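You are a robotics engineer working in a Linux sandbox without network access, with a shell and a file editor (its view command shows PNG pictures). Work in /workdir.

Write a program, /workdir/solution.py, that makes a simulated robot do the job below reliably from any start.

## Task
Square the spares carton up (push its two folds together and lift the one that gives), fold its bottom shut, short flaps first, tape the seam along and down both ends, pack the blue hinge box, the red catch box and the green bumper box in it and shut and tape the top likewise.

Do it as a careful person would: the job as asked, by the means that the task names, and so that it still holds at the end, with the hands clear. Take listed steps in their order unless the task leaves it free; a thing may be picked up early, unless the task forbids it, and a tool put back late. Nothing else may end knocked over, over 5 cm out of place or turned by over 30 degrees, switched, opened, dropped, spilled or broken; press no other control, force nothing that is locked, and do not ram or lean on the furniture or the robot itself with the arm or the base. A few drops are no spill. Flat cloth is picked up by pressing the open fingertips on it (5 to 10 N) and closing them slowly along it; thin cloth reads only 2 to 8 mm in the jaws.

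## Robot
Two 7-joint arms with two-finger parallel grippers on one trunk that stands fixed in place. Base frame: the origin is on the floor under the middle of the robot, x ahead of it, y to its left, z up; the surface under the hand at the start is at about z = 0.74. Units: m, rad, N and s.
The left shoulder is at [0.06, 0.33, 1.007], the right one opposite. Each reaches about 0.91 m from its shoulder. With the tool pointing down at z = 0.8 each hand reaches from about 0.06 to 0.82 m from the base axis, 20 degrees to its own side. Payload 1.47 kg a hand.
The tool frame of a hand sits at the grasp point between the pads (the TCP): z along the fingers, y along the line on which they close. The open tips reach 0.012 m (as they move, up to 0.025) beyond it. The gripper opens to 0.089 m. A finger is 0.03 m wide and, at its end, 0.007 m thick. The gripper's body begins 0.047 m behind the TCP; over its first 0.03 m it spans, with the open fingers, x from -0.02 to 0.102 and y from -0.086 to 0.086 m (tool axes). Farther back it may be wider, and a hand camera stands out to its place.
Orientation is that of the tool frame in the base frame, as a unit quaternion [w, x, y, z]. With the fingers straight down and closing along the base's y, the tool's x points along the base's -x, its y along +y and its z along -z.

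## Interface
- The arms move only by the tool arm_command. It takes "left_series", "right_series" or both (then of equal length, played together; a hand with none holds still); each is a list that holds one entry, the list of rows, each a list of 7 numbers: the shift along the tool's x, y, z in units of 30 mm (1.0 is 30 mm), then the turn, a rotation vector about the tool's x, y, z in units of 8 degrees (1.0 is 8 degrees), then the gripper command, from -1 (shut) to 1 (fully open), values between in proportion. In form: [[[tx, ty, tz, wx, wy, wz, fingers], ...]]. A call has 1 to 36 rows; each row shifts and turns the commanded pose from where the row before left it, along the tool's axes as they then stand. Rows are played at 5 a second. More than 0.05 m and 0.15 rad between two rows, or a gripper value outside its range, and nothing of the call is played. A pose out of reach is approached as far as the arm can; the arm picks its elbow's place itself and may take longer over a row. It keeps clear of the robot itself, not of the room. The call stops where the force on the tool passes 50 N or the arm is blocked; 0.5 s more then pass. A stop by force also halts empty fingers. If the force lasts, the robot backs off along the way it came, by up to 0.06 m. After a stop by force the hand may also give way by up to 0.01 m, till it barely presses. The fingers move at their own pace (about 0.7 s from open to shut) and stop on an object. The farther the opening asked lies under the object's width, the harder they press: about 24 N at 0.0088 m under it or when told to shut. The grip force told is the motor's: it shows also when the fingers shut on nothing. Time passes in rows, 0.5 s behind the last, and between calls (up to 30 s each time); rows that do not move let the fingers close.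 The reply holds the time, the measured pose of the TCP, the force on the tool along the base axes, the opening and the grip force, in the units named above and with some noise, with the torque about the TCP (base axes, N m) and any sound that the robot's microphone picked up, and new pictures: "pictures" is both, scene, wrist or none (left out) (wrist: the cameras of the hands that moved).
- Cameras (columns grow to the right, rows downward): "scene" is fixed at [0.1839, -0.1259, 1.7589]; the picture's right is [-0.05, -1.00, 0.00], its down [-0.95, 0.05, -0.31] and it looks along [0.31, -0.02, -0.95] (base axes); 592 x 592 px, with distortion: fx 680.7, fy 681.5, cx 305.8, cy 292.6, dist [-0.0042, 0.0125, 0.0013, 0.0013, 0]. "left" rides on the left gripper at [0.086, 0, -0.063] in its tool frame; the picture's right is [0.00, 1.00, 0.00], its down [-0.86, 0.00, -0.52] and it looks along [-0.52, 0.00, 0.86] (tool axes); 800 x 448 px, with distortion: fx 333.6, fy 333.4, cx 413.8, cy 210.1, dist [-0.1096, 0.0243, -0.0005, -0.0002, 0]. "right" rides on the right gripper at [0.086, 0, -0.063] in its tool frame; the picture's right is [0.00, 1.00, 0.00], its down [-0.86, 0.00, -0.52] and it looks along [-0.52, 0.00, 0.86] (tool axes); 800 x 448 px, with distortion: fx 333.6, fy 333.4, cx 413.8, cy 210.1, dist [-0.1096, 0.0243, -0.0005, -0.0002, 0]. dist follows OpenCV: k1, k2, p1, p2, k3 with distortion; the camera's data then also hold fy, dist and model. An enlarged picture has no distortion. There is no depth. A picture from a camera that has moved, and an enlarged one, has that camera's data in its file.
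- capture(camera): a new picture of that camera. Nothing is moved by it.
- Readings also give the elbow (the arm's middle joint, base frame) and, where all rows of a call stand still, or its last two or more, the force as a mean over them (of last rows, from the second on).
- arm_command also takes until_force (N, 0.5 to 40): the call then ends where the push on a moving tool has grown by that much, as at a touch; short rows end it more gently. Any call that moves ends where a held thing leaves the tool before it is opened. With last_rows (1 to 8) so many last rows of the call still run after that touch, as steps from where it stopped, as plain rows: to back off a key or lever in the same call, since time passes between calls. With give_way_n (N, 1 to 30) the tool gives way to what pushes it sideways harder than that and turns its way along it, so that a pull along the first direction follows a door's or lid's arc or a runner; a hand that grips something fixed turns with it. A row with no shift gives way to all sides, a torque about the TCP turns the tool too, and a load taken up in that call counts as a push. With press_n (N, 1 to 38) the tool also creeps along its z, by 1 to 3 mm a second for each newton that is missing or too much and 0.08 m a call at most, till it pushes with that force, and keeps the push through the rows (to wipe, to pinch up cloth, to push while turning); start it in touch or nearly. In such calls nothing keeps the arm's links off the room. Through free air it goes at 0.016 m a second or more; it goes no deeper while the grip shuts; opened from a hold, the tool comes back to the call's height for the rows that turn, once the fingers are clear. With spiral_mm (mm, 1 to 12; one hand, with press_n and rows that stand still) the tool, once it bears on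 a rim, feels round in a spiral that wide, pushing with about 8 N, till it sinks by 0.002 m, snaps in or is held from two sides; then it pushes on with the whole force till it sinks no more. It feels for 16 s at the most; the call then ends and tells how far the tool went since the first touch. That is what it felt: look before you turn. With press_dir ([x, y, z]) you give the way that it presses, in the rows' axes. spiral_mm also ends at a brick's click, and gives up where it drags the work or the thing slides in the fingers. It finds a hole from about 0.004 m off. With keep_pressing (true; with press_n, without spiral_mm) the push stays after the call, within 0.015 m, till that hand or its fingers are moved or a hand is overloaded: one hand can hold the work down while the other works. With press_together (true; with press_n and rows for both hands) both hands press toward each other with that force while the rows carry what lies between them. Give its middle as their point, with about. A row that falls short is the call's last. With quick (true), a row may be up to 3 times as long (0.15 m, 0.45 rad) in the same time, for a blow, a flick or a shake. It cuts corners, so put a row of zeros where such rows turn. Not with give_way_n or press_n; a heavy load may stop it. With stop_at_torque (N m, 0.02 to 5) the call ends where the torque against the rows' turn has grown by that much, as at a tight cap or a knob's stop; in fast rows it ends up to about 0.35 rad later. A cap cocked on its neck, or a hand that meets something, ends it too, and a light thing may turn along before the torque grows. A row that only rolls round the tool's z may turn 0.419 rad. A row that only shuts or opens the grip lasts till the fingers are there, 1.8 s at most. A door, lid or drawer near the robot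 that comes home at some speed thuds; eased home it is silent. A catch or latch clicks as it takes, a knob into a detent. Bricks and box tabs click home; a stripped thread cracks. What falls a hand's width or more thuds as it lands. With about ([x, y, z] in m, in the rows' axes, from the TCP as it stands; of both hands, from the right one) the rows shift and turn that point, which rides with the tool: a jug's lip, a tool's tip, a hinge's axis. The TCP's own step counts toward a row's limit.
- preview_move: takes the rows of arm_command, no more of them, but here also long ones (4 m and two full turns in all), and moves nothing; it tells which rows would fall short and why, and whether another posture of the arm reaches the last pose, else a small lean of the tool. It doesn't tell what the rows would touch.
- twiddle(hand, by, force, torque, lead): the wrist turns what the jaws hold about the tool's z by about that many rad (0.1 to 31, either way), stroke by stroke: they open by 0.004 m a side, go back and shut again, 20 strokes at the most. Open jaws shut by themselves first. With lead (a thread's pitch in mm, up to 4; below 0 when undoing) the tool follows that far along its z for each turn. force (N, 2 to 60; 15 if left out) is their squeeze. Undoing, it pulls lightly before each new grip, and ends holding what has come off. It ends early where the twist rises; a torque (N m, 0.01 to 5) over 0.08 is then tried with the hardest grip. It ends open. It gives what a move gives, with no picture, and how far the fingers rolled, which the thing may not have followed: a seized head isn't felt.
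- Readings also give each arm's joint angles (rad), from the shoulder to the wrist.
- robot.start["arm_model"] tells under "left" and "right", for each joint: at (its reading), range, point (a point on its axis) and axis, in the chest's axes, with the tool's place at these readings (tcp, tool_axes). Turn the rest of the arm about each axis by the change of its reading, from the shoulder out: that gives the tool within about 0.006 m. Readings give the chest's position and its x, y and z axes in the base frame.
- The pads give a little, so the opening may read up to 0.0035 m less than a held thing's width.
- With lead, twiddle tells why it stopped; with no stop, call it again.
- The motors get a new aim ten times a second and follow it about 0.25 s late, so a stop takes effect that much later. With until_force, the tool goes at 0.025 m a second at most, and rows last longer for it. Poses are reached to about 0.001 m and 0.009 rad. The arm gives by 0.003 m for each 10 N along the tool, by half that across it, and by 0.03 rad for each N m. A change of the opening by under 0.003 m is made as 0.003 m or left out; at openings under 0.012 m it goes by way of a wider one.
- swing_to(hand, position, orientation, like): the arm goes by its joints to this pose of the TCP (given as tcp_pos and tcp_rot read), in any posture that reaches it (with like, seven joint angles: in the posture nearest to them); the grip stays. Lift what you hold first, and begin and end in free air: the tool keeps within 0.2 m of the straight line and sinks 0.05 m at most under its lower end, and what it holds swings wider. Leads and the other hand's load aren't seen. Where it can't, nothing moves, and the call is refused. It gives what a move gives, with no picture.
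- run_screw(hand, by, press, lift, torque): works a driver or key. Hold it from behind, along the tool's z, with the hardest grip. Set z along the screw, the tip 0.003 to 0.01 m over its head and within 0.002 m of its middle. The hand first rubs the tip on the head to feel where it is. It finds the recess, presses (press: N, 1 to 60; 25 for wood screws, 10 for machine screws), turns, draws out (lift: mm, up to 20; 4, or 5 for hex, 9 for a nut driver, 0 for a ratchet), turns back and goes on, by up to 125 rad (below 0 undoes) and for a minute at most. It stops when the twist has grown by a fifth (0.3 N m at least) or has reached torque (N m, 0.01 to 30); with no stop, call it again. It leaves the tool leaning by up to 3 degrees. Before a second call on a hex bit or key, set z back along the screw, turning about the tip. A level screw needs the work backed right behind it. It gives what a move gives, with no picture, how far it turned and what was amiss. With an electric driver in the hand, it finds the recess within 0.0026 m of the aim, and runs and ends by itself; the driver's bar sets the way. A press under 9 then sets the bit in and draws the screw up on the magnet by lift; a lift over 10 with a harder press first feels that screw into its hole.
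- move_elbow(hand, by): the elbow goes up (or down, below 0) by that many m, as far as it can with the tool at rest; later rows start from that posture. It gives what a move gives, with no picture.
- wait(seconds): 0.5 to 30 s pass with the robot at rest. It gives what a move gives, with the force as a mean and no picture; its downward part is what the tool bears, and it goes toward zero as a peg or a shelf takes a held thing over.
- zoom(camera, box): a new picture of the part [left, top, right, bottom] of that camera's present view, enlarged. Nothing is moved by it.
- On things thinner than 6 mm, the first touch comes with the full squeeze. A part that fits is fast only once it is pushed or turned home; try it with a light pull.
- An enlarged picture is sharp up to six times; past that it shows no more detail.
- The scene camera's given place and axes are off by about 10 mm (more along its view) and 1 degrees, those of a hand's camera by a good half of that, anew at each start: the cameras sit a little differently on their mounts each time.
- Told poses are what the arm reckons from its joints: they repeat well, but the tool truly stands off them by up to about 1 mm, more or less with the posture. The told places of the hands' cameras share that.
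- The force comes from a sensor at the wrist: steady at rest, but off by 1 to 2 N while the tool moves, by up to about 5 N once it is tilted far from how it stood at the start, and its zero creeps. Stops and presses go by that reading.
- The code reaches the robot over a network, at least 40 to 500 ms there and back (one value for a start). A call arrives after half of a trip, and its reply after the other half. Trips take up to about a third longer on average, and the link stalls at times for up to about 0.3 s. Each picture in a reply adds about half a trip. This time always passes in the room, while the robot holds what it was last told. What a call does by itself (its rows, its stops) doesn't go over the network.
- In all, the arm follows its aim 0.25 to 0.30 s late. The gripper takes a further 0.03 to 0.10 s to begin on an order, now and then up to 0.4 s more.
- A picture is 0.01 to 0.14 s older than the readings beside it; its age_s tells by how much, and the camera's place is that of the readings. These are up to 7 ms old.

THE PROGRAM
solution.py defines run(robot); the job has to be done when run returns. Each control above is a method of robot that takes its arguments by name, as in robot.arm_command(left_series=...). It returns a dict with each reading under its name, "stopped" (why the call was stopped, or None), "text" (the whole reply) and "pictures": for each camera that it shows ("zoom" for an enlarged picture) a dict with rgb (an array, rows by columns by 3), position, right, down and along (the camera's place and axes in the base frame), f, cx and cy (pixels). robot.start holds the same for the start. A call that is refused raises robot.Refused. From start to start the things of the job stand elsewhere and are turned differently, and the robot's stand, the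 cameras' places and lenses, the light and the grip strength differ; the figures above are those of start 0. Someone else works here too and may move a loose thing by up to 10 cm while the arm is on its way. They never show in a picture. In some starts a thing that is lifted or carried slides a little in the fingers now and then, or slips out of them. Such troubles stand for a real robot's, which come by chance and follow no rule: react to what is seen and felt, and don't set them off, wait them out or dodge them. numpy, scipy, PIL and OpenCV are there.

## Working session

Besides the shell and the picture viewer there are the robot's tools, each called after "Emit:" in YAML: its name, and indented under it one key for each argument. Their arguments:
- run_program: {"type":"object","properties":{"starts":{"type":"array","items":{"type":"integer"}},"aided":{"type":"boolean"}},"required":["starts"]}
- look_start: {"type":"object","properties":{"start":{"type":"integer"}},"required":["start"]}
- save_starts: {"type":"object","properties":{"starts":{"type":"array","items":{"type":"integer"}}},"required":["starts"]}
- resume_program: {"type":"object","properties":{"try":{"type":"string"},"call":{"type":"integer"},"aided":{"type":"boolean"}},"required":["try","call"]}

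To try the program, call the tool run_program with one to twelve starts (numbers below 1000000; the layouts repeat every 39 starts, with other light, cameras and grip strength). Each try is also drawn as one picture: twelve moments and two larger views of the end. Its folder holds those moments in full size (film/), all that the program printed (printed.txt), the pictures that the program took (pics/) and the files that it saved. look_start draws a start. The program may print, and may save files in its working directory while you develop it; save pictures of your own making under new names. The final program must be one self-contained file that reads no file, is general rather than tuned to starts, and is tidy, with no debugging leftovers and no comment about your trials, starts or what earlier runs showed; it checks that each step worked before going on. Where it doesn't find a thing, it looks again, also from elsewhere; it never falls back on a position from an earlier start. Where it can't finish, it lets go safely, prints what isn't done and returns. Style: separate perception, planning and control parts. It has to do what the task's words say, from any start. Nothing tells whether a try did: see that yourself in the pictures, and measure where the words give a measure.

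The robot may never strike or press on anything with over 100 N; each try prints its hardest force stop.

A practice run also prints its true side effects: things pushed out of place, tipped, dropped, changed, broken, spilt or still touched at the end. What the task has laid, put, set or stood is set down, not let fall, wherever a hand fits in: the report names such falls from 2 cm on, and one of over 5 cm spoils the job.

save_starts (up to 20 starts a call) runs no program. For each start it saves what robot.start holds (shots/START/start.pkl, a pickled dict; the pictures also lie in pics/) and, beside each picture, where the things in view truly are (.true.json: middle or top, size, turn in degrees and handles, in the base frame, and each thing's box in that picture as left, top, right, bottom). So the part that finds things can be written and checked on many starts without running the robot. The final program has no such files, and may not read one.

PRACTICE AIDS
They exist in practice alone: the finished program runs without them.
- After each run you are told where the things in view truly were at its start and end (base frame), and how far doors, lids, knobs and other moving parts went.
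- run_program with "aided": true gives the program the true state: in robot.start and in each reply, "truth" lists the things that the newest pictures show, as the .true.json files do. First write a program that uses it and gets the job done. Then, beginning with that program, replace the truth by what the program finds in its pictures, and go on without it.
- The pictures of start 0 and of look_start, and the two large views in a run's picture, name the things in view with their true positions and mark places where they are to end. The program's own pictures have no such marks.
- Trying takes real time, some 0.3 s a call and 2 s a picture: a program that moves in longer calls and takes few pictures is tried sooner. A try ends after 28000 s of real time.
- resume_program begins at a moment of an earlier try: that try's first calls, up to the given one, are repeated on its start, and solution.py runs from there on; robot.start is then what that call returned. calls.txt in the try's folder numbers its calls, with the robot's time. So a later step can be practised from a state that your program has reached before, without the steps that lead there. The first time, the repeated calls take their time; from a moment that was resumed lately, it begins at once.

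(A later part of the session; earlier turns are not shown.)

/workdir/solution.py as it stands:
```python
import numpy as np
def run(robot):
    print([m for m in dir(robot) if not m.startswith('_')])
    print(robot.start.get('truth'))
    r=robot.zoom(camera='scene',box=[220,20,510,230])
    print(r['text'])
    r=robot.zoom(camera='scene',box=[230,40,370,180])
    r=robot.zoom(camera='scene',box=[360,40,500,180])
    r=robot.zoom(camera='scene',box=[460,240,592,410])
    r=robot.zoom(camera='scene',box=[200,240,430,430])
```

Emit:
run_program:
  starts: [1]
  aided: true

```text
start 1: the program ran to its end; ended at 1 s after 5 calls; force stops 0; side effects: none; picture: runs/003_start1/film.png
truly, at the start (base frame, m): spares carton middle [0.59, -0.112, 0.742], turned -78.0 degrees; blue hinge box middle [0.642, 0.242, 0.758], turned -125.0 degrees; spares carton inside top [0.546, -0.121, 0.813], turned -78.0 degrees; red catch box middle [0.759, 0.272, 0.759], turned 149.0 degrees; green bumper box middle [0.694, 0.061, 0.754], turned 129.0 degrees; spares carton back bottom flap middle [0.534, -0.267, 0.751], turned to 0.0 degrees (shut 90.0, open 0.0); spares carton front bottom flap middle [0.505, -0.13, 0.742], turned to 0.0 degrees (shut 90.0, open 0.0); spares carton left bottom flap middle [0.503, -0.099, 0.748], turned to 0.0 degrees (shut 90.0, open 0.0); spares carton back wall middle [0.618, -0.249, 0.751], turned to 178.0 degrees (shut 90.0, open 0.0); spares carton left wall middle [0.584, -0.083, 0.748], turned to 2.0 degrees (shut 90.0, open 0.0); spares carton left top flap middle [0.664, -0.066, 0.748], turned to 0.0 degrees (shut 90.0, open 0.0); spares carton back top flap middle [0.703, -0.231, 0.751], turned to 0.0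 degrees (shut 90.0, open 0.0); spares carton front top flap middle [0.674, -0.094, 0.742], turned to 0.0 degrees (shut 90.0, open 0.0)
truly, at the end (base frame, m): spares carton middle [0.59, -0.112, 0.742], turned -78.0 degrees; blue hinge box middle [0.642, 0.242, 0.758], turned -125.0 degrees; spares carton inside top [0.546, -0.121, 0.813], turned -78.0 degrees; red catch box middle [0.759, 0.272, 0.759], turned 149.0 degrees; green bumper box middle [0.694, 0.061, 0.754], turned 129.0 degrees; spares carton back bottom flap middle [0.534, -0.267, 0.751], turned to 0.0 degrees (shut 90.0, open 0.0); spares carton front bottom flap middle [0.505, -0.13, 0.742], turned to 0.0 degrees (shut 90.0, open 0.0); spares carton left bottom flap middle [0.503, -0.099, 0.748], turned to 0.0 degrees (shut 90.0, open 0.0); spares carton back wall middle [0.618, -0.249, 0.751], turned to 178.0 degrees (shut 90.0, open 0.0); spares carton left wall middle [0.584, -0.083, 0.748], turned to 2.0 degrees (shut 90.0, open 0.0); spares carton left top flap middle [0.664, -0.066, 0.748], turned to 0.0 degrees (shut 90.0, open 0.0); spares carton back top flap middle [0.703, -0.231, 0.751], turned to 0.0 degrees (shut 90.0, open 0.0); spares carton front top flap middle [0.674, -0.094, 0.742], turned to 0.0 degrees (shut 90.0, open 0.0)
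truly, parts that move: spares carton back bottom flap turns from 90 (shut) to 0 (open) degrees: 0 at the start, 0 to 0 on the way, 0 at the end; spares carton front bottom flap turns from 90 (shut) to 0 (open) degrees: 0 at the start, 0 to 0 on the way, 0 at the end; spares carton left bottom flap turns from 90 (shut) to 0 (open) degrees: 0 at the start, 0 to 0 on the way, 0 at the end; spares carton back wall turns from 90 (shut) to 0 (open) degrees: 178 at the start, 178 to 178 on the way, 178 at the end; spares carton left wall turns from 90 (shut) to 0 (open) degrees: 2 at the start, 2 to 2 on the way, 2 at the end; spares carton left top flap turns from 90 (shut) to 0 (open) degrees: 0 at the start, 0 to 0 on the way, 0 at the end; spares carton back top flap turns from 90 (shut) to 0 (open) degrees: 0 at the start, 0 to 0 on the way, 0 at the end; spares carton front top flap turns from 90 (shut) to 0 (open) degrees: 0 at the start, 0 to 0 on the way, 0 at the end
d', 'start']
[{'name': 'spares carton', 'centre': [0.59, -0.112, 0.742], 'size': [0.2, 0.101, 0.004], 'yaw': -78.0, 'tilt': 0, 'foot_top_z': [0.74, 0.743]}, {'name': 'blue hinge box', 'centre': [0.642, 0.242, 0.758], 'size': [0.095, 0.052, 0.036], 'yaw': -125.0, 'tilt': 0, 'foot_top_z': [0.74, 0.776]}, {'name': 'spares carton inside', 'top': [0.546, -0.121, 0.813], 'size': [0.188, 0.128], 'yaw': -78.0}, {'name': 'red catch box', 'centre': [0.759, 0.272, 0.759], 'size': [0.075, 0.048, 0.038], 'yaw': 149.0, 'tilt': 0, 'foot_top_z': [0.74, 0.778]}, {'name': 'green bumper box', 'centre': [0.694, 0.061, 0.754], 'size': [0.06, 0.04, 0.028], 'yaw': 129.0, 'tilt': 0, 'foot_top_z': [0.74, 0.768]}, {'name': 'spares carton back bottom flap', 'centre': [0.534, -0.267, 0.751], 'handles': [[0.514, -0.304, 0.751]], 'moves':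 'turns', 'axis': [0.2, -0.98, 0.0], 'pivot': [0.569, -0.259, 0.751], 'now': 0.0, 'shut_open': [90.0, 0.0]}, {'name': 'spares carton front bottom flap', 'centre': [0.505, -0.13, 0.742], 'handles': [[0.472, -0.104, 0.742]], 'moves': 'turns', 'axis': [-0.2, 0.98, 0.0], 'pivot': [0.54, -0.122, 0.742], 'now': 0.0, 'shut_open': [90.0, 0.0]}, {'name': 'spares carton left bottom flap', 'centre': [0.503, -0.099, 0.748], 'handles': [[0.481, -0.127, 0.749]], 'moves': 'turns', 'axis': [0.2, -0.98, 0.03], 'pivot': [0.538, -0.092, 0.748], 'now': 0.0, 'shut_open': [90.0, 0.0]}, {'name': 'spares carton back wall', 'centre': [0.618, -0.249, 0.751], 'moves': 'turns', 'axis': [-0.98, -0.2, 0.0], 'pivot': [0.639, -0.347, 0.749], 'now': 178.0, 'shut_open': [90.0, 0.0]}, {'name': 'spares carton left wall', 'centre': [0.584, -0.083, 0.748], 'moves': 'turns', 'axis': [-0.98, -0.2, 0.0], 'pivot': [0.598, -0.151, 0.749], 'now': 2.0, 'shut_open': [90.0, 0.0]}, {'name': 'spares carton left top flap', 'centre': [0.664, -0.066, 0.748], 'handles': [[0.691, -0.06, 0.748]], 'moves': 'turns', 'axis': [-0.2, 0.98, -0.03], 'pivot': [0.629, -0.073, 0.748], 'now': 0.0, 'shut_open': [90.0, 0.0]}, {'name': 'spares carton back top flap', 'centre': [0.703, -0.231, 0.751], 'handles': [[0.73, -0.226, 0.751]], 'moves': 'turns', 'axis': [-0.2, 0.98, 0.0], 'pivot': [0.668, -0.239, 0.751], 'now': 0.0, 'shut_open': [90.0, 0.0]}, {'name': 'spares carton front top flap', 'centre': [0.674, -0.094, 0.742], 'handles': [[0.701, -0.089, 0.742]], 'moves': 'turns', 'axis': [0.2, -0.98, 0.0], 'pivot': [0.639, -0.102, 0.742], 'now': 0.0, 'shut_open': [90.0, 0.0]}]
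2.04 times; it has an f, cx and cy of its own
```

```bash
cd /workdir; ls runs/003_start1 runs/003_start1/pics; head -c 600 runs/003_start1/printed.txt; cat runs/003_start1/calls.txt
```

```text
runs/003_start1:
calls.txt
film
film.png
pics
printed.txt
solution.py

runs/003_start1/pics:
000_left.json
000_left.png
000_right.json
000_right.png
000_scene.json
000_scene.png
001_zoom.json
001_zoom.png
002_zoom.json
002_zoom.png
003_zoom.json
003_zoom.png
004_zoom.json
004_zoom.png
005_zoom.json
005_zoom.png
['Refused', 'start']
[{'name': 'spares carton', 'centre': [0.59, -0.112, 0.742], 'size': [0.2, 0.101, 0.004], 'yaw': -78.0, 'tilt': 0, 'foot_top_z': [0.74, 0.743]}, {'name': 'blue hinge box', 'centre': [0.642, 0.242, 0.758], 'size': [0.095, 0.052, 0.036], 'yaw': -125.0, 'tilt': 0, 'foot_top_z': [0.74, 0.776]}, {'name': 'spares carton inside', 'top': [0.546, -0.121, 0.813], 'size': [0.188, 0.128], 'yaw': -78.0}, {'name': 'red catch box', 'centre': [0.759, 0.272, 0.759], 'size': [0.075, 0.048, 0.038], 'yaw': 149.0, 'tilt': 0, 'foot_top_z': [0.74, 0.778]}, {'name': 'green bumper box', 'centre': [1 0.1 s zoom
2 0.3 s zoom
3 0.4 s zoom
4 0.6 s zoom
5 0.8 s zoom
```

View /workdir/runs/003_start1/pics/002_zoom.png

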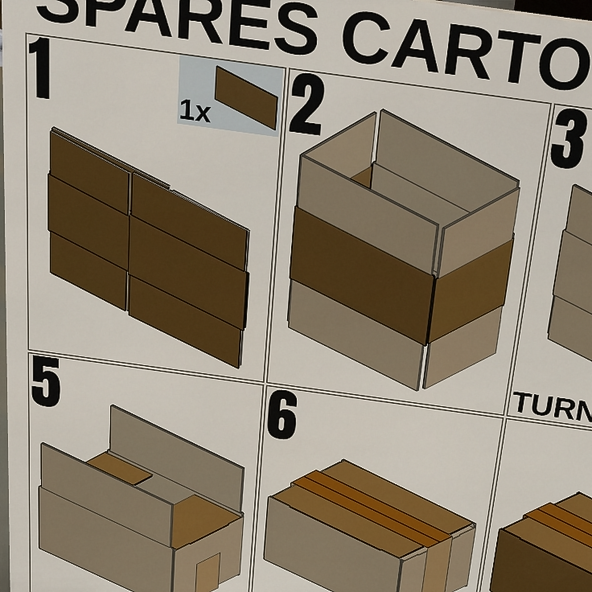

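View /workdir/runs/003_start1/pics/003_zoom.png

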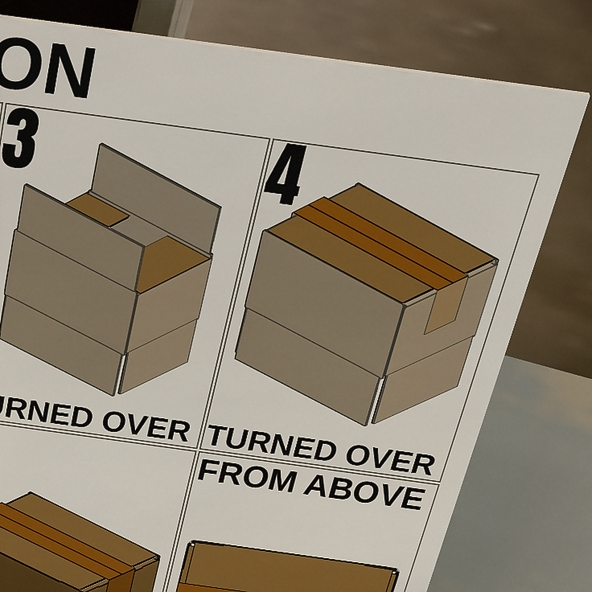

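View /workdir/runs/003_start1/pics/004_zoom.png

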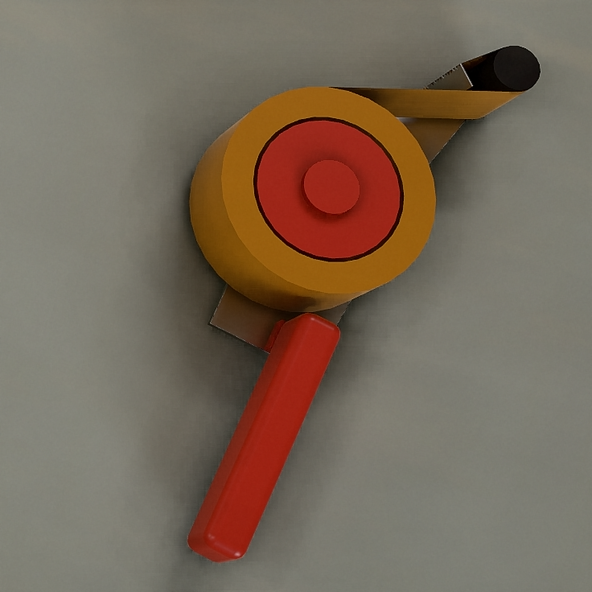

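View /workdir/runs/003_start1/pics/005_zoom.png

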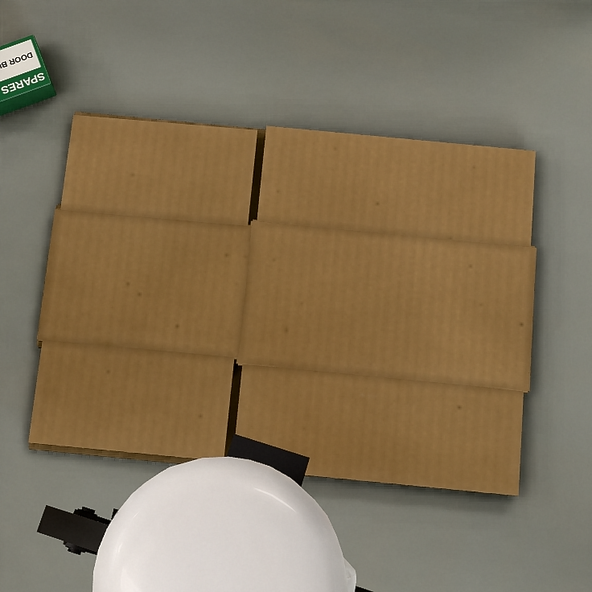

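View /workdir/runs/003_start1/film.png

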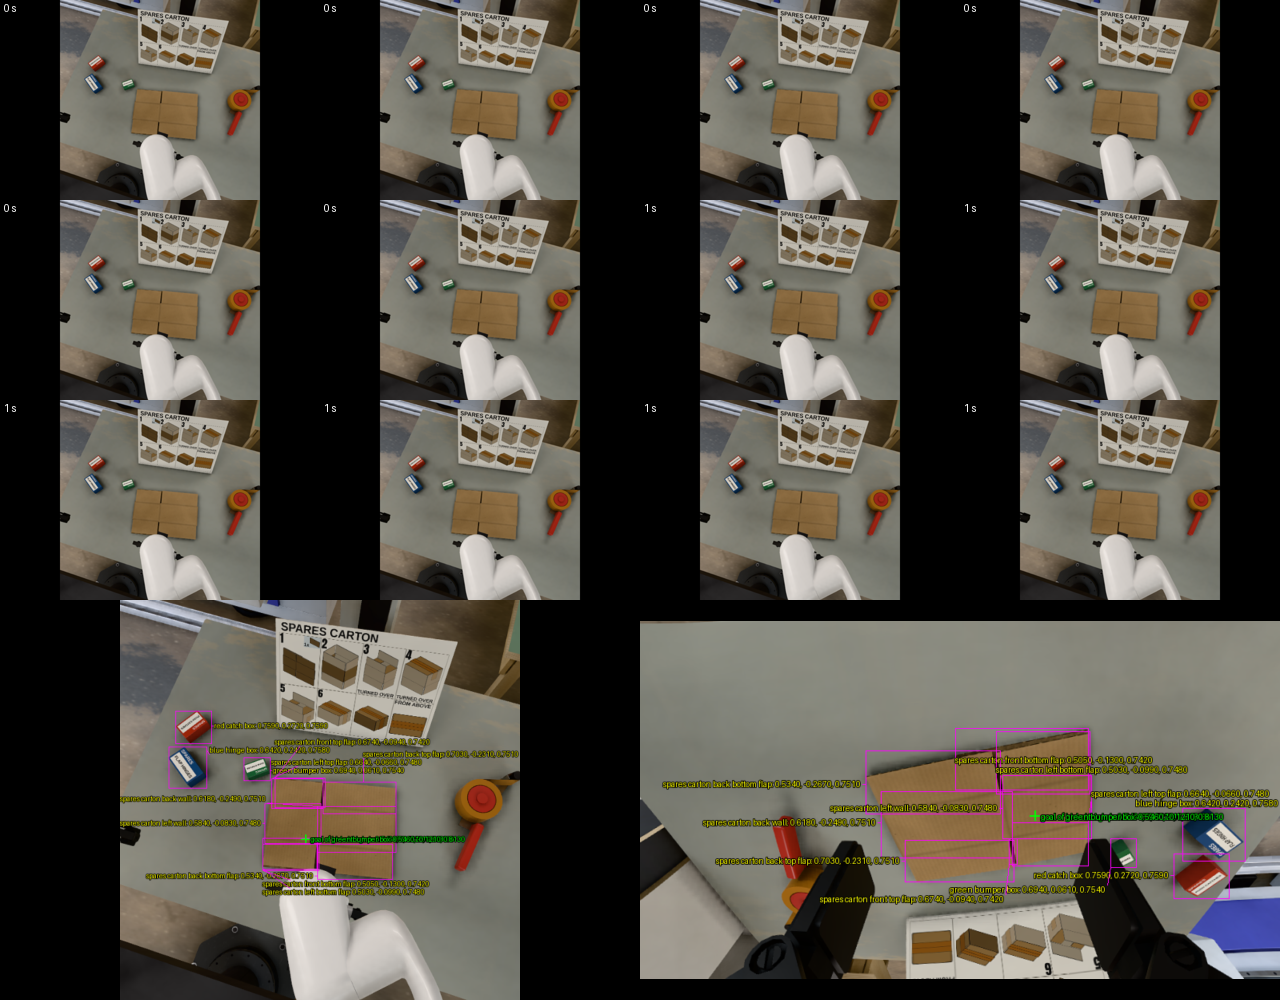

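```bash
cd /workdir; mkdir -p src exp; cat > src/xlib.py <<'E'
import math, pickle, os, json
import numpy as np
import cv2
from scipy.spatial.transform import Rotation as Rot

def unit(v):
    v=np.asarray(v,float); return v/np.linalg.norm(v)
def rot(axis,ang): return Rot.from_rotvec(unit(axis)*ang).as_matrix()
X,Y,Z=np.eye(3)
rad=math.radians
def frame(z,x=None,y=None):
    z=unit(z)
    if x is not None:
        x=np.asarray(x,float); x=unit(x-z*(x@z)); y=np.cross(z,x)
    else:
        y=np.asarray(y,float); y=unit(y-z*(y@z)); x=np.cross(y,z)
    return np.column_stack([x,y,z])
DOWN=frame(-Z,x=-X)
def qmat(q): return Rot.from_quat([q[1],q[2],q[3],q[0]]).as_matrix()
def mquat(R):
    q=Rot.from_matrix(R).as_quat(); return [float(q[3]),float(q[0]),float(q[1]),float(q[2])]
def rv(R): return Rot.from_matrix(R).as_rotvec()
def gcmd(gap): return float(np.clip(gap/0.0887*2-1,-1,1))
class Bot:
    def __init__(s,robot):
        s.r=robot; s.f=open('log.txt','w'); s.n=0; s.hist=[]
        s.last=dict(robot.start); s.T={}
        s.cmd={h:s.meas(h) for h in ('left','right')}
        s.grip={h:(gcmd(s.last[h+'_finger_gap']) if s.last[h+'_gripper_force']<5 else -1.) for h in ('left','right')}
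        s.take(robot.start,0)
    def log(s,*a):
        print(*a,file=s.f,flush=True)
    def take(s,r,inc=1):
        s.n+=inc
        s.last.update(r)
        for t in r.get('truth') or []: s.T[t['name']]=t
        s.hist.append({k:v for k,v in r.items() if k!='pictures'})
        return r
    def save(s): pickle.dump(s.hist,open('hist.pkl','wb'))
    def meas(s,h): return np.array(s.last[h+'_tcp_pos']),qmat(s.last[h+'_tcp_rot'])
    def call(s,name,**k): return s.take(getattr(s.r,name)(**k))
    def st(s,tag=''):
        o=f"[{s.n}] {tag} t={s.last['clock']:.1f}"
        for h in ('left','right'):
            p,R=s.meas(h); e=(p-s.cmd[h][0])*1000
            o+=f" | {h[0]} p={np.round(p,3).tolist()} e={np.round(e,1).tolist()} a={math.degrees(np.linalg.norm(rv(R.T@s.cmd[h][1]))):.1f} F={s.last[h+'_ft_force']} g={s.last[h+'_finger_gap']}"
        if s.last.get('stopped'): o+=' STOP '+str(s.last['stopped'])
        s.log(o)
    def play(s,left=None,right=None,**k):
        """left/right: lists of (p,R,grip) one per row"""
        P={h:v for h,v in (('left',left),('right',right)) if v is not None}
        n=max(len(v) for v in P.values())
        for h in P: P[h]=list(P[h])+[P[h][-1]]*(n-len(P[h]))
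        pics=k.pop('pictures','none')
        for i in range(0,n,36):
            a={}
            for h,v in P.items():
                p,R=s.cmd[h]; rows=[]
                for (q,S,g) in v[i:i+36]:
                    g=s.grip[h] if g is None else g
                    rows.append([*map(float,R.T@(q-p)/0.03),*map(float,rv(R.T@S)/rad(8)),float(g)])
                    p,R=q,S; s.grip[h]=g
                a[h+'_series']=[rows]; s.cmd[h]=(p,R)
            r=s.call('arm_command',pictures=pics if i+36>=n else 'none',**a,**k)
            if r['stopped'] or 'press_n' in k or 'give_way_n' in k:
                for h in P: s.cmd[h]=s.meas(h)
            if r['stopped']: break
        return r
    def seg(s,a,b,n,g=None):
        w=rv(a[1].T@b[1])
        return [(a[0]+(b[0]-a[0])*i/n,a[1]@Rot.from_rotvec(w*i/n).as_matrix(),g) for i in range(1,n+1)]
    def go(s,left=None,right=None,v=0.2,w=0.6,hold=0,**k):
        """left/right: (p,R[,grip]) or list of them (same count)"""
        P={h:([t] if isinstance(t,tuple) else t) for h,t in (('left',left),('right',right)) if t is not None}
        out={h:[] for h in P}; cur={h:s.cmd[h] for h in P}
        for i in range(max(len(t) for t in P.values())):
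            n=1; tg={}
            for h in P:
                t=P[h][min(i,len(P[h])-1)]
                p=cur[h][0] if t[0] is None else np.asarray(t[0],float); R=cur[h][1] if t[1] is None else t[1]
                tg[h]=(p,R,t[2] if len(t)>2 else None)
                n=max(n,math.ceil(np.linalg.norm(p-cur[h][0])/(v*.2)-1e-6),math.ceil(np.linalg.norm(rv(cur[h][1].T@R))/(w*.2)-1e-6))
            for h in P:
                out[h]+=s.seg(cur[h],tg[h],n,tg[h][2]); cur[h]=tg[h][:2]
        for h in P: out[h]+=[out[h][-1]]*hold
        return s.play(**out,**k)
    def setgrip(s,left=None,right=None,**k):
        return s.play(**{h:[(*s.cmd[h],g)] for h,g in (('left',left),('right',right)) if g is not None},**k)
    def swing(s,h,p,R,like=None):
        k={} if like is None else {'like':[float(x) for x in like]}
        r=s.call('swing_to',hand=h,position=[float(x) for x in p],orientation=mquat(R),**k)
        s.cmd[h]=(np.array(p,float),R) if not r['stopped'] else s.meas(h)
        return r
    def cap(s,c): return s.call('capture',camera=c)
    def zoom_at(s,p,half,c='scene'):
        cam=s.r.start['pictures'].get('scene') if c=='scene' else None
        cam=cam or s.scene
        d=np.asarray(p)-cam['position']; z=d@cam['along']
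        u=cam['cx']+cam['f']*(d@cam['right'])/z; v=cam['cy']+cam['f']*(d@cam['down'])/z; k=half*cam['f']/z
        u=np.clip(u,k,592-k); v=np.clip(v,k,592-k)
        return s.call('zoom',camera=c,box=[int(u-k),int(v-k),int(u+k),int(v+k)])
def look_pose(cam_pos,target,up):
    """tool pose whose camera stands at cam_pos and looks at target; up = picture's up"""
    al=unit(np.asarray(target,float)-cam_pos); dn=-np.asarray(up,float); dn=unit(dn-al*(dn@al)); ri=np.cross(dn,al)
    C=np.column_stack([[0,1,0],unit([-0.857,0,-0.515]),unit([-0.515,0,0.857])])
    R=np.column_stack([ri,dn,al])@C.T
    return np.asarray(cam_pos,float)-R@np.array([0.086,0,-0.063]),R
E
cat > tools/b.sh <<'E'
#!/bin/bash
cd /workdir; cat src/xlib.py "$@" > solution.py; python3 -m py_compile solution.py && echo built
E
chmod +x tools/b.sh
cat > tools/m.py <<'E'
import sys,glob
from PIL import Image,ImageDraw
# montage: m.py cols width files...
cols=int(sys.argv[1]); w=int(sys.argv[2]); fs=sys.argv[3:]
ims=[Image.open(f).convert('RGB') for f in fs]
ims=[i.resize((w,int(i.height*w/i.width)),Image.LANCZOS) for i in ims]
rows=[ims[i:i+cols] for i in range(0,len(ims),cols)]
H=sum(max(i.height for i in r) for r in rows)
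W=Image.new('RGB',(w*cols,H)); y=0; d=ImageDraw.Draw(W); k=0
for r in rows:
    for j,i in enumerate(r):
        W.paste(i,(j*w,y)); d.text((j*w+3,y+2),fs[k].split('/')[-1][:-4],fill=(255,255,0),stroke_width=1,stroke_fill=(0,0,0)); k+=1
    y+=max(i.height for i in r)
W.save('/workdir/out/m.png')
E
cat > exp/e1.py <<'E'
def run(robot):
    b=Bot(robot); b.log(os.getcwd(), os.listdir('.')); b.st('start')
    # gun around
    r=b.go(right=([0.55,-0.5,1.0],DOWN),left=([0.45,0.2,1.05],DOWN),pictures='both'); b.st(); b.log(r['text'])
    g=[t for n,t in b.T.items() if 'tape' in n][0]; b.log(g)
    c=np.array(g['centre']); d=rot(Z,rad(g['yaw']))@X; n=np.cross(Z,d)
    for cp,tg,up in ((c+Z*0.25,c,d),(c+d*0.12+Z*0.16,c+d*0.12,d),(c+d*0.12+n*0.08+Z*0.15,c+d*0.12,d),(c+d*0.12-n*0.1+Z*0.15,c+d*0.12,d),(c-d*0.08+Z*0.2,c-d*0.08,d)):
        p,R=look_pose(cp,tg,up if up@X<0 else -up)
        b.go(right=(p,R),hold=2,pictures='wrist'); b.st()
    # grippers look at each other
    b.go(right=([0.45,-0.25,1.05],DOWN))
    b.go(right=([0.5,-0.08,1.05],DOWN)); b.st()
    p,R=look_pose(np.array([0.5,0.22,1.1]),[0.47,-0.08,1.1],Z)
    b.go(left=(p,R),hold=2,pictures='both'); b.st()
    b.go(right=([0.5,-0.08,1.05],rot(Z,rad(90))@DOWN),hold=2); b.cap('left'); b.st()
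    b.setgrip(right=-1); b.cap('left'); b.st()
    b.go(right=([0.5,-0.08,1.05],rot(Z,rad(-80))@DOWN),hold=2); b.cap('left'); b.st()
    b.save()
E
tools/b.sh exp/e1.py
```

```text
built
```

Emit:
run_program:
  starts: [1]
  aided: true

```text
start 1: the program ran to its end; ended at 34 s after 15 calls; force stops 0; side effects: none; picture: runs/004_start1/film.png
truly, at the start (base frame, m): spares carton middle [0.59, -0.112, 0.742], turned -78.0 degrees; blue hinge box middle [0.642, 0.242, 0.758], turned -125.0 degrees; spares carton inside top [0.546, -0.121, 0.813], turned -78.0 degrees; red catch box middle [0.759, 0.272, 0.759], turned 149.0 degrees; green bumper box middle [0.694, 0.061, 0.754], turned 129.0 degrees; spares carton back bottom flap middle [0.534, -0.267, 0.751], turned to 0.0 degrees (shut 90.0, open 0.0); spares carton front bottom flap middle [0.505, -0.13, 0.742], turned to 0.0 degrees (shut 90.0, open 0.0); spares carton left bottom flap middle [0.503, -0.099, 0.748], turned to 0.0 degrees (shut 90.0, open 0.0); spares carton back wall middle [0.618, -0.249, 0.751], turned to 178.0 degrees (shut 90.0, open 0.0); spares carton left wall middle [0.584, -0.083, 0.748], turned to 2.0 degrees (shut 90.0, open 0.0); spares carton left top flap middle [0.664, -0.066, 0.748], turned to 0.0 degrees (shut 90.0, open 0.0); spares carton back top flap middle [0.703, -0.231, 0.751], turned to 0.0 degrees (shut 90.0, open 0.0); spares carton front top flap middle [0.674, -0.094, 0.742], turned to 0.0 degrees (shut 90.0, open 0.0)
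truly, at the end (base frame, m): spares carton middle [0.59, -0.112, 0.742], turned -78.0 degrees; blue hinge box middle [0.642, 0.242, 0.758], turned -125.0 degrees; spares carton inside top [0.546, -0.121, 0.813], turned -78.0 degrees; red catch box middle [0.759, 0.272, 0.759], turned 149.0 degrees; green bumper box middle [0.694, 0.061, 0.754], turned 129.0 degrees; spares carton left bottom flap middle [0.503, -0.099, 0.748], turned to 0.0 degrees (shut 90.0, open 0.0); spares carton front bottom flap middle [0.505, -0.13, 0.742], turned to 0.0 degrees (shut 90.0, open 0.0); spares carton left wall middle [0.584, -0.083, 0.748], turned to 2.0 degrees (shut 90.0, open 0.0); spares carton back bottom flap middle [0.534, -0.267, 0.751], turned to 0.0 degrees (shut 90.0, open 0.0); spares carton left top flap middle [0.664, -0.066, 0.748], turned to 0.0 degrees (shut 90.0, open 0.0); spares carton right bottom flap middle [0.544, -0.295, 0.744], turned to -0.0 degrees (shut 90.0, open 0.0); spares carton front top flap middle [0.674, -0.094, 0.742], turned to 0.0 degrees (shut 90.0, open 0.0)
truly, parts that move: spares carton back bottom flap turns from 90 (shut) to 0 (open) degrees: 0 at the start, 0 to 0 on the way, 0 at the end; spares carton front bottom flap turns from 90 (shut) to 0 (open) degrees: 0 at the start, 0 to 0 on the way, 0 at the end; spares carton left bottom flap turns from 90 (shut) to 0 (open) degrees: 0 at the start, 0 to 0 on the way, 0 at the end; spares carton back wall turns from 90 (shut) to 0 (open) degrees: 178 at the start, 178 to 178 on the way, 178 at the end; spares carton left wall turns from 90 (shut) to 0 (open) degrees: 2 at the start, 2 to 2 on the way, 2 at the end; spares carton left top flap turns from 90 (shut) to 0 (open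) degrees: 0 at the start, 0 to 0 on the way, 0 at the end; spares carton back top flap turns from 90 (shut) to 0 (open) degrees: 0 at the start, 0 to 0 on the way, 0 at the end; spares carton front top flap turns from 90 (shut) to 0 (open) degrees: 0 at the start, 0 to 0 on the way, 0 at the end
```

```bash
cd /workdir/runs/004_start1; ls . pics | tr '\n' ' '; cat log.txt; cat calls.txt; python3 ../../tools/m.py 2 800 pics/00[2-6]_right.png
```

```text
.: calls.txt film film.png hist.pkl log.txt pics printed.txt solution.py  pics: 000_left.json 000_left.png 000_right.json 000_right.png 000_scene.json 000_scene.png 001_left.json 001_left.png 001_right.json 001_right.png 001_scene.json 001_scene.png 002_right.json 002_right.png 003_right.json 003_right.png 004_right.json 004_right.png 005_right.json 005_right.png 007_right.json 007_right.png 011_left.json 011_left.png 011_scene.json 011_scene.png 013_left.json 013_left.png 016_left.json 016_left.png 019_left.json 019_left.png /workdir/runs/004_start1 ['log.txt', '.link', 'solution.py', 'printed.txt', 'pics']
[0] start t=0.0 | l p=[0.423, 0.189, 1.068] e=[0.0, 0.0, 0.0] a=0.0 F=[0.0, 0.0, 0.0] g=0.0888 | r p=[0.415, -0.207, 1.038] e=[0.0, 0.0, 0.0] a=0.0 F=[0.0, 0.0, 0.0] g=0.0888
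[1]  t=2.5 | l p=[0.45, 0.201, 1.05] e=[-0.5, 0.7, -0.3] a=0.0 F=[0.3, 0.0, 0.4] g=0.0888 | r p=[0.551, -0.5, 1.0] e=[0.8, 0.5, -0.3] a=0.4 F=[0.6, 0.0, 0.2] g=0.0888
clock: 2.5
left_tcp_pos: [0.4495, 0.2007, 1.0497]
left_tcp_rot: [0.0, 0.0, 1.0, 0.0]
left_ft_force: [0.3, 0.0, 0.4]
left_moment: [0.01, 0.03, 0.0]
left_finger_gap: 0.0888
left_gripper_force: 0.0
left_joint angles: [0.658, -0.244, -0.298, 2.046, -0.073, 1.33, -2.756]
left_elbow: [0.052, 0.356, 1.3031]
right_tcp_pos: [0.5508, -0.4995, 0.9997]
right_tcp_rot: [-0.002, -0.002, 1.0, 0.002]
right_ft_force: [0.6, 0.0, 0.2]
right_moment: [0.02, 0.07, 0.0]
right_finger_gap: 0.0888
right_gripper_force: 0.1
right_joint angles: [1.641, -0.707, -1.583, 1.717, -0.707, 1.454, -2.99]
right_elbow: [0.126, -0.5171, 1.229]
left joints allow a turn about the tool's z of: [0.349, -5.934]
right joints allow a turn about the tool's z of: [6.283, -0.175]
chest position: [-0.0, 0.0001, 1.0073]
chest axes: [[1.0, 0.0, 0.0], [0.0, 1.0, -0.0001], [0.0, 0.0001, 1.0]]
{'name': 'red tape gun', 'centre': [0.744, -0.538, 0.769], 'size': [0.307, 0.125, 0.058], 'yaw': -11.0, 'tilt': 0, 'foot_top_z': [0.74, 0.798], 'handles': [[0.649, -0.537, 0.769]]}
[2]  t=4.4 | l p=[0.45, 0.201, 1.05] e=[-0.5, 0.6, -0.3] a=0.0 F=[-0.1, -0.2, 0.2] g=0.0888 | r p=[0.652, -0.521, 0.965] e=[-132.2, 25.3, 44.0] a=18.5 F=[-0.6, -0.5, -0.3] g=0.0888
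[3]  t=5.3 | l p=[0.45, 0.201, 1.05] e=[-0.4, 0.6, -0.4] a=0.0 F=[0.3, -0.4, 0.0] g=0.0888 | r p=[0.653, -0.519, 0.964] e=[-249.1, 49.6, 133.7] a=18.5 F=[-0.3, -0.1, -0.2] g=0.0888
[4]  t=7.5 | l p=[0.449, 0.201, 1.05] e=[-0.6, 0.6, -0.3] a=0.0 F=[0.0, -0.2, -0.1] g=0.0888 | r p=[0.655, -0.486, 0.967] e=[-253.4, 49.5, 134.5] a=18.5 F=[-0.4, -0.2, -0.3] g=0.0888
[5]  t=9.2 | l p=[0.45, 0.2, 1.05] e=[-0.4, 0.3, -0.3] a=0.1 F=[0.0, -0.3, 0.1] g=0.0888 | r p=[0.65, -0.523, 0.968] e=[-243.1, 90.6, 130.5] a=35.9 F=[-0.3, -0.5, -0.4] g=0.0888
[6]  t=11.6 | l p=[0.45, 0.201, 1.05] e=[-0.5, 0.6, -0.3] a=0.0 F=[0.1, 0.0, 0.1] g=0.0888 | r p=[0.464, -0.449, 0.911] e=[-242.1, 81.2, 40.3] a=36.1 F=[-0.3, -0.4, -0.4] g=0.0888
[8]  t=17.0 | l p=[0.45, 0.201, 1.05] e=[-0.5, 0.6, -0.3] a=0.0 F=[0.1, 0.3, -0.3] g=0.0888 | r p=[0.248, 0.009, 0.767] e=[-252.0, 88.6, -283.4] a=36.1 F=[0.3, 0.6, 0.1] g=0.0888
[9]  t=22.1 | l p=[0.489, 0.123, 1.058] e=[-0.9, 1.0, -0.5] a=0.4 F=[0.6, 1.6, -0.6] g=0.0888 | r p=[0.248, 0.008, 0.767] e=[-252.0, 88.1, -283.1] a=35.8 F=[0.8, 0.7, 0.3] g=0.0888
[11]  t=26.1 | l p=[0.489, 0.123, 1.058] e=[-0.8, 0.9, -0.5] a=0.5 F=[0.9, 1.4, -0.7] g=0.0888 | r p=[0.248, 0.008, 0.767] e=[-252.1, 88.5, -283.0] a=35.9 F=[0.7, 0.6, 0.4] g=0.0888
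[13]  t=27.8 | l p=[0.489, 0.123, 1.058] e=[-0.9, 0.9, -0.5] a=0.5 F=[1.0, 1.6, -0.8] g=0.0888 | r p=[0.248, 0.008, 0.767] e=[-252.3, 88.4, -283.2] a=36.0 F=[0.4, 0.7, 0.2] g=0.0
[15]  t=34.0 | l p=[0.489, 0.123, 1.058] e=[-0.9, 0.9, -0.5] a=0.5 F=[1.2, 1.5, -0.6] g=0.0888 | r p=[0.248, 0.008, 0.767] e=[-252.0, 88.3, -283.2] a=35.8 F=[0.6, 0.8, 0.4] g=0.0
1 2.5 s arm_command
2 4.4 s arm_command
3 5.3 s arm_command
4 7.5 s arm_command
5 9.2 s arm_command
6 11.6 s arm_command
7 14.5 s arm_command
8 17.0 s arm_command
9 22.1 s arm_command
10 26.1 s arm_command
11 26.3 s capture
12 27.8 s arm_command
13 27.9 s capture
14 34.0 s arm_command
15 34.1 s capture
```

View /workdir/out/m.png

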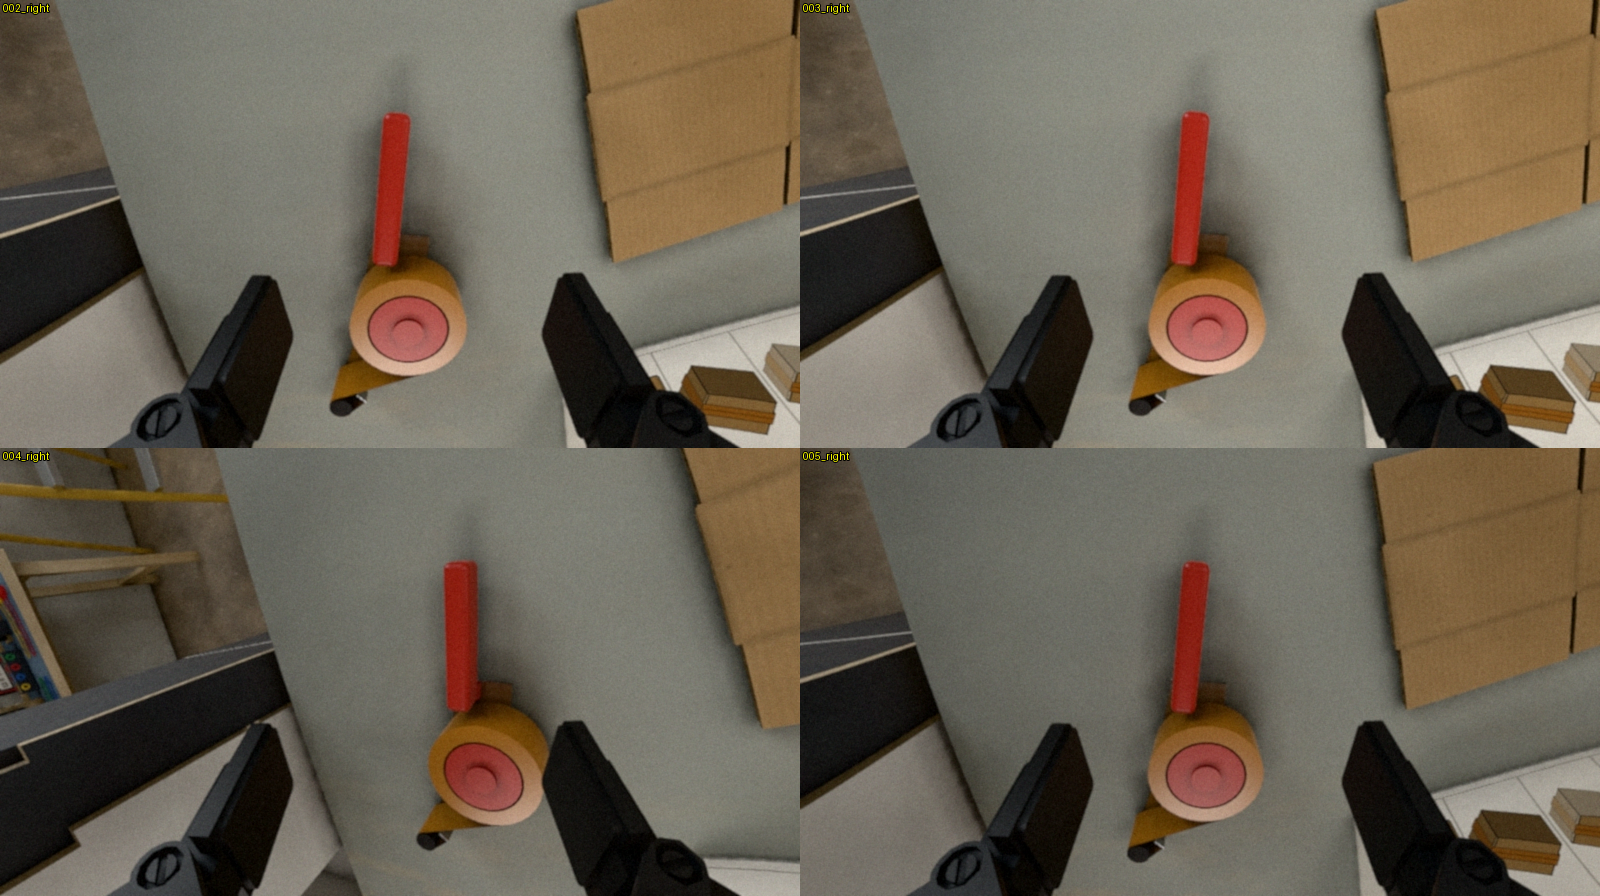

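```bash
cd /workdir/runs/004_start1; python3 - <<'E'
import pickle
H=pickle.load(open('hist.pkl','rb'))
print([k for k in H[2]])
for i,h in enumerate(H):
    L=[l for l in h['text'].split('\n') if not any(l.startswith(p) for p in ('left_t','left_f','left_m','left_g','left_e','right_t','right_f','right_m','right_g','right_e','chest','clock','left joints'))]
    print(i,L)
E
python3 ../../tools/m.py 2 700 pics/011_scene.png film/*11* ; ls film
```

```text
['stopped', 'text', 'clock', 'left_tcp_pos', 'left_tcp_rot', 'left_ft_force', 'left_moment', 'left_finger_gap', 'left_gripper_force', 'left_joint angles', 'left_elbow', 'right_tcp_pos', 'right_tcp_rot', 'right_ft_force', 'right_moment', 'right_finger_gap', 'right_gripper_force', 'right_joint angles', 'right_elbow', 'right hand out of reach, approached as far as the arm can', "right joints allow a turn about the tool's z of", 'chest position', 'chest axes', 'truth']
0 ['left_joint angles: [0.674, -0.318, -0.255, 2.063, -0.08, 1.388, -2.697]', 'right_joint angles: [1.398, -0.585, -0.834, 2.169, -0.428, 1.403, -2.41]']
1 ['left_joint angles: [0.658, -0.244, -0.298, 2.046, -0.073, 1.33, -2.756]', 'right_joint angles: [1.641, -0.707, -1.583, 1.717, -0.707, 1.454, -2.99]', "right joints allow a turn about the tool's z of: [6.283, -0.175]"]
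2 ['left_joint angles: [0.656, -0.244, -0.298, 2.047, -0.073, 1.33, -2.758]', 'right_joint angles: [2.505, -1.19, -1.655, 0.602, -1.25, 2.068, -3.058]', 'right hand out of reach, approached as far as the arm can: row 4 (row 4: joint 7 at its end (1 is at the shoulder); short by 0.035 m and 0.07 rad)', "right joints allow a turn about the tool's z of: [6.109, 0.0]"]
3 ['left_joint angles: [0.656, -0.244, -0.298, 2.047, -0.073, 1.33, -2.758]', 'right_joint angles: [2.519, -1.236, -1.508, 0.581, -1.398, 2.117, -3.056]', 'right hand out of reach, approached as far as the arm can: row 1 (row 1: joint 7 at its end (1 is at the shoulder); short by 0.036 m and 0.0 rad)', "right joints allow a turn about the tool's z of: [6.109, 0.0]"]
4 ['left_joint angles: [0.656, -0.244, -0.298, 2.047, -0.073, 1.33, -2.758]', 'right_joint angles: [2.604, -1.175, -1.672, 0.806, -1.545, 2.162, -2.697]', "right joints allow a turn about the tool's z of: [5.76, -0.349]"]
5 ['left_joint angles: [0.656, -0.244, -0.297, 2.047, -0.073, 1.33, -2.758]', 'right_joint angles: [2.515, -1.285, -1.314, 0.579, -1.571, 2.178, -3.065]', 'right hand out of reach, approached as far as the arm can: row 5 (row 5: joint 7 at its end (1 is at the shoulder); short by 0.007 m and 0.087 rad)', "right joints allow a turn about the tool's z of: [6.109, 0.0]"]
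6 ['left_joint angles: [0.656, -0.244, -0.297, 2.047, -0.073, 1.33, -2.758]', 'right_joint angles: [1.941, -1.403, -1.274, 1.965, -1.393, 2.32, -2.046]', "right joints allow a turn about the tool's z of: [5.411, -1.047]"]
7 ['left_joint angles: [0.656, -0.244, -0.297, 2.047, -0.073, 1.33, -2.758]', 'right_joint angles: [2.812, -1.127, -1.353, 2.532, -0.972, 1.937, -0.941]', "right joints allow a turn about the tool's z of: [4.538, -2.443]"]
8 ['left_joint angles: [0.656, -0.244, -0.297, 2.047, -0.073, 1.33, -2.758]', 'right_joint angles: [2.089, 0.663, -0.866, 2.11, 0.105, 1.079, -2.016]', "right joints allow a turn about the tool's z of: [1.047, -1.222]"]
9 ['left_joint angles: [0.215, 0.485, -0.34, 2.169, 1.787, 2.26, -2.52]', 'right_joint angles: [2.093, 0.658, -0.867, 2.117, 0.101, 1.072, -2.014]']
10 ['left_joint angles: [0.215, 0.485, -0.34, 2.169, 1.787, 2.26, -2.52]', 'right_joint angles: [0.904, 0.483, 0.384, 2.084, -0.574, 1.218, -3.06]', "right joints allow a turn about the tool's z of: [6.283, 0.0]"]
11 ['taken']
12 ['left_joint angles: [0.215, 0.485, -0.34, 2.169, 1.787, 2.26, -2.52]', 'right_joint angles: [0.906, 0.483, 0.382, 2.084, -0.572, 1.218, -3.06]', "right joints allow a turn about the tool's z of: [6.283, 0.0]"]
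13 ['taken']
14 ['left_joint angles: [0.215, 0.485, -0.34, 2.169, 1.787, 2.26, -2.52]', 'right_joint angles: [1.288, 0.447, -0.024, 2.101, -0.4, 1.138, -0.227]', "right joints allow a turn about the tool's z of: [3.84, -2.967]"]
15 ['taken']
00_0s.png
01_2s.png
02_2s.png
03_9s.png
04_14s.png
05_14s.png
06_22s.png
07_22s.png
08_28s.png
09_34s.png
10_34s.png
11_34s.png
```

```bash
cd /workdir; cat > tools/k0.py <<'E'
import pickle,numpy as np,sys
sys.path.insert(0,'src')
from xlib import *
np.set_printoptions(precision=4,suppress=True)
for s in (0,5):
  st=pickle.load(open(f'shots/{s}/start.pkl','rb'))
  print(st['chest position'],st['chest axes'])
  for h in ('left','right'):
    m=st['arm_model'][h]
    P=np.array(m['point']);A=np.array(m['axis']);p=np.array(m['tcp']);R=np.array(m['tool_axes']).T
    for i in range(7):
        Q=rot(A[i],-m['at'][i]); c=P[i].copy()
        P[i+1:]=(P[i+1:]-c)@Q.T+c; A[i+1:]=A[i+1:]@Q.T; p=Q@(p-c)+c; R=Q@R
    if s==0: print(h,'\n',np.c_[P,A],p,'\n',R)
for s in range(39):
  st=pickle.load(open(f'shots/{s}/start.pkl','rb'))
  print(s,st['chest position'],st['arm_model']['left']['point'][0],st['left_tcp_pos'],st['right_tcp_pos'],st['left_tcp_rot'],st['right_tcp_rot']) if s%4==0 else 0
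E
python3 tools/k0.py
```

```text
[0.0001, -0.0, 1.0069] [[1.0, -0.0004, 0.0], [0.0004, 1.0, 0.0], [0.0, 0.0, 1.0]]
left 
 [[ 0.06    0.33    0.      0.      0.     -1.    ]
 [ 0.06    0.33    0.      0.      1.      0.    ]
 [ 0.06    0.3301  0.293  -0.      0.     -1.    ]
 [ 0.1124  0.33    0.293  -0.      1.      0.    ]
 [ 0.0349  0.3299  0.6355  0.0001  0.     -1.    ]
 [ 0.0349  0.3299  0.6355 -0.0001  1.      0.0001]
 [-0.0411  0.3299  0.7325  0.0002  0.0001 -1.    ]] [-0.0412  0.3299  0.8823] 
 [[-1.      0.0001 -0.0002]
 [-0.0001 -1.     -0.0001]
 [-0.0002 -0.0001  1.    ]]
right 
 [[ 0.06   -0.33    0.      0.      0.      1.    ]
 [ 0.06   -0.33    0.      0.0001  1.      0.    ]
 [ 0.06   -0.33    0.293  -0.0001  0.      1.    ]
 [ 0.1125 -0.33    0.293   0.0001  1.     -0.    ]
 [ 0.0351 -0.33    0.6355  0.      0.0001  1.    ]
 [ 0.0351 -0.33    0.6355  0.      1.     -0.    ]
 [-0.0409 -0.33    0.7325 -0.     -0.      1.    ]] [-0.0409 -0.3301  0.8823] 
 [[-1.  0. -0.]
 [-0. -1. -0.]
 [-0. -0.  1.]]
[-0.0, -0.0001, 1.0072] [[1.0, -0.0004, 0.0], [0.0004, 1.0, 0.0], [0.0, 0.0, 1.0]]
0 [0.0001, -0.0, 1.0069] [0.06, 0.33, 0.0] [0.3831, 0.0804, 1.0822] [0.4065, -0.2203, 1.068] [0.0, 0.0, 1.0, 0.0] [0.0, 0.0, 1.0, 0.0]
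4 [0.0001, 0.0001, 1.0069] [0.06, 0.33, 0.0] [0.4557, 0.0804, 1.0443] [0.3663, -0.283, 1.079] [0.0, 0.0, 1.0, 0.0] [0.0, 0.001, 1.0, 0.0]
8 [0.0001, 0.0002, 1.0072] [0.06, 0.33, 0.0] [0.4364, 0.1534, 1.0126] [0.547, -0.3801, 0.9726] [-0.001, 0.0, 1.0, 0.0] [0.0, 0.001, 1.0, 0.0]
12 [-0.0001, 0.0001, 1.0071] [0.06, 0.33, 0.0] [0.4257, 0.1822, 1.0637] [0.4355, -0.156, 1.036] [0.0, 0.0, 1.0, 0.0] [0.0, 0.0, 1.0, 0.0]
16 [-0.0, -0.0, 1.007] [0.06, 0.33, 0.0] [0.4158, 0.2027, 1.0673] [0.5461, -0.267, 1.0073] [0.0, 0.001, 1.0, 0.0] [0.0, 0.001, 1.0, 0.0]
20 [0.0, 0.0001, 1.0072] [0.06, 0.33, 0.0] [0.5594, 0.1854, 0.9794] [0.3995, -0.2339, 1.0563] [0.0, 0.0, 1.0, 0.0] [0.0, 0.0, 1.0, 0.0]
24 [-0.0001, -0.0003, 1.0069] [0.06, 0.33, 0.0] [0.3658, 0.1404, 1.082] [0.417, -0.201, 1.0299] [0.0, 0.0, 1.0, 0.0] [0.0, 0.001, 1.0, 0.0]
28 [0.0001, -0.0002, 1.007] [0.06, 0.33, 0.0] [0.3465, 0.6096, 1.0475] [0.4782, -0.2378, 1.0069] [0.0, -0.001, 1.0, 0.001] [0.0, 0.0, 1.0, 0.0]
32 [0.0001, 0.0, 1.007] [0.06, 0.33, 0.0] [0.4826, 0.6267, 0.987] [0.4442, -0.2944, 1.0254] [0.001, 0.0, 1.0, 0.0] [-0.002, 0.003, 1.0, 0.0]
36 [-0.0, 0.0, 1.0069] [0.06, 0.33, 0.0] [0.4809, 0.3132, 1.0426] [0.4398, -0.1434, 1.0316] [0.0, 0.001, 1.0, 0.0] [0.0, 0.0, 1.0, -0.001]
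```

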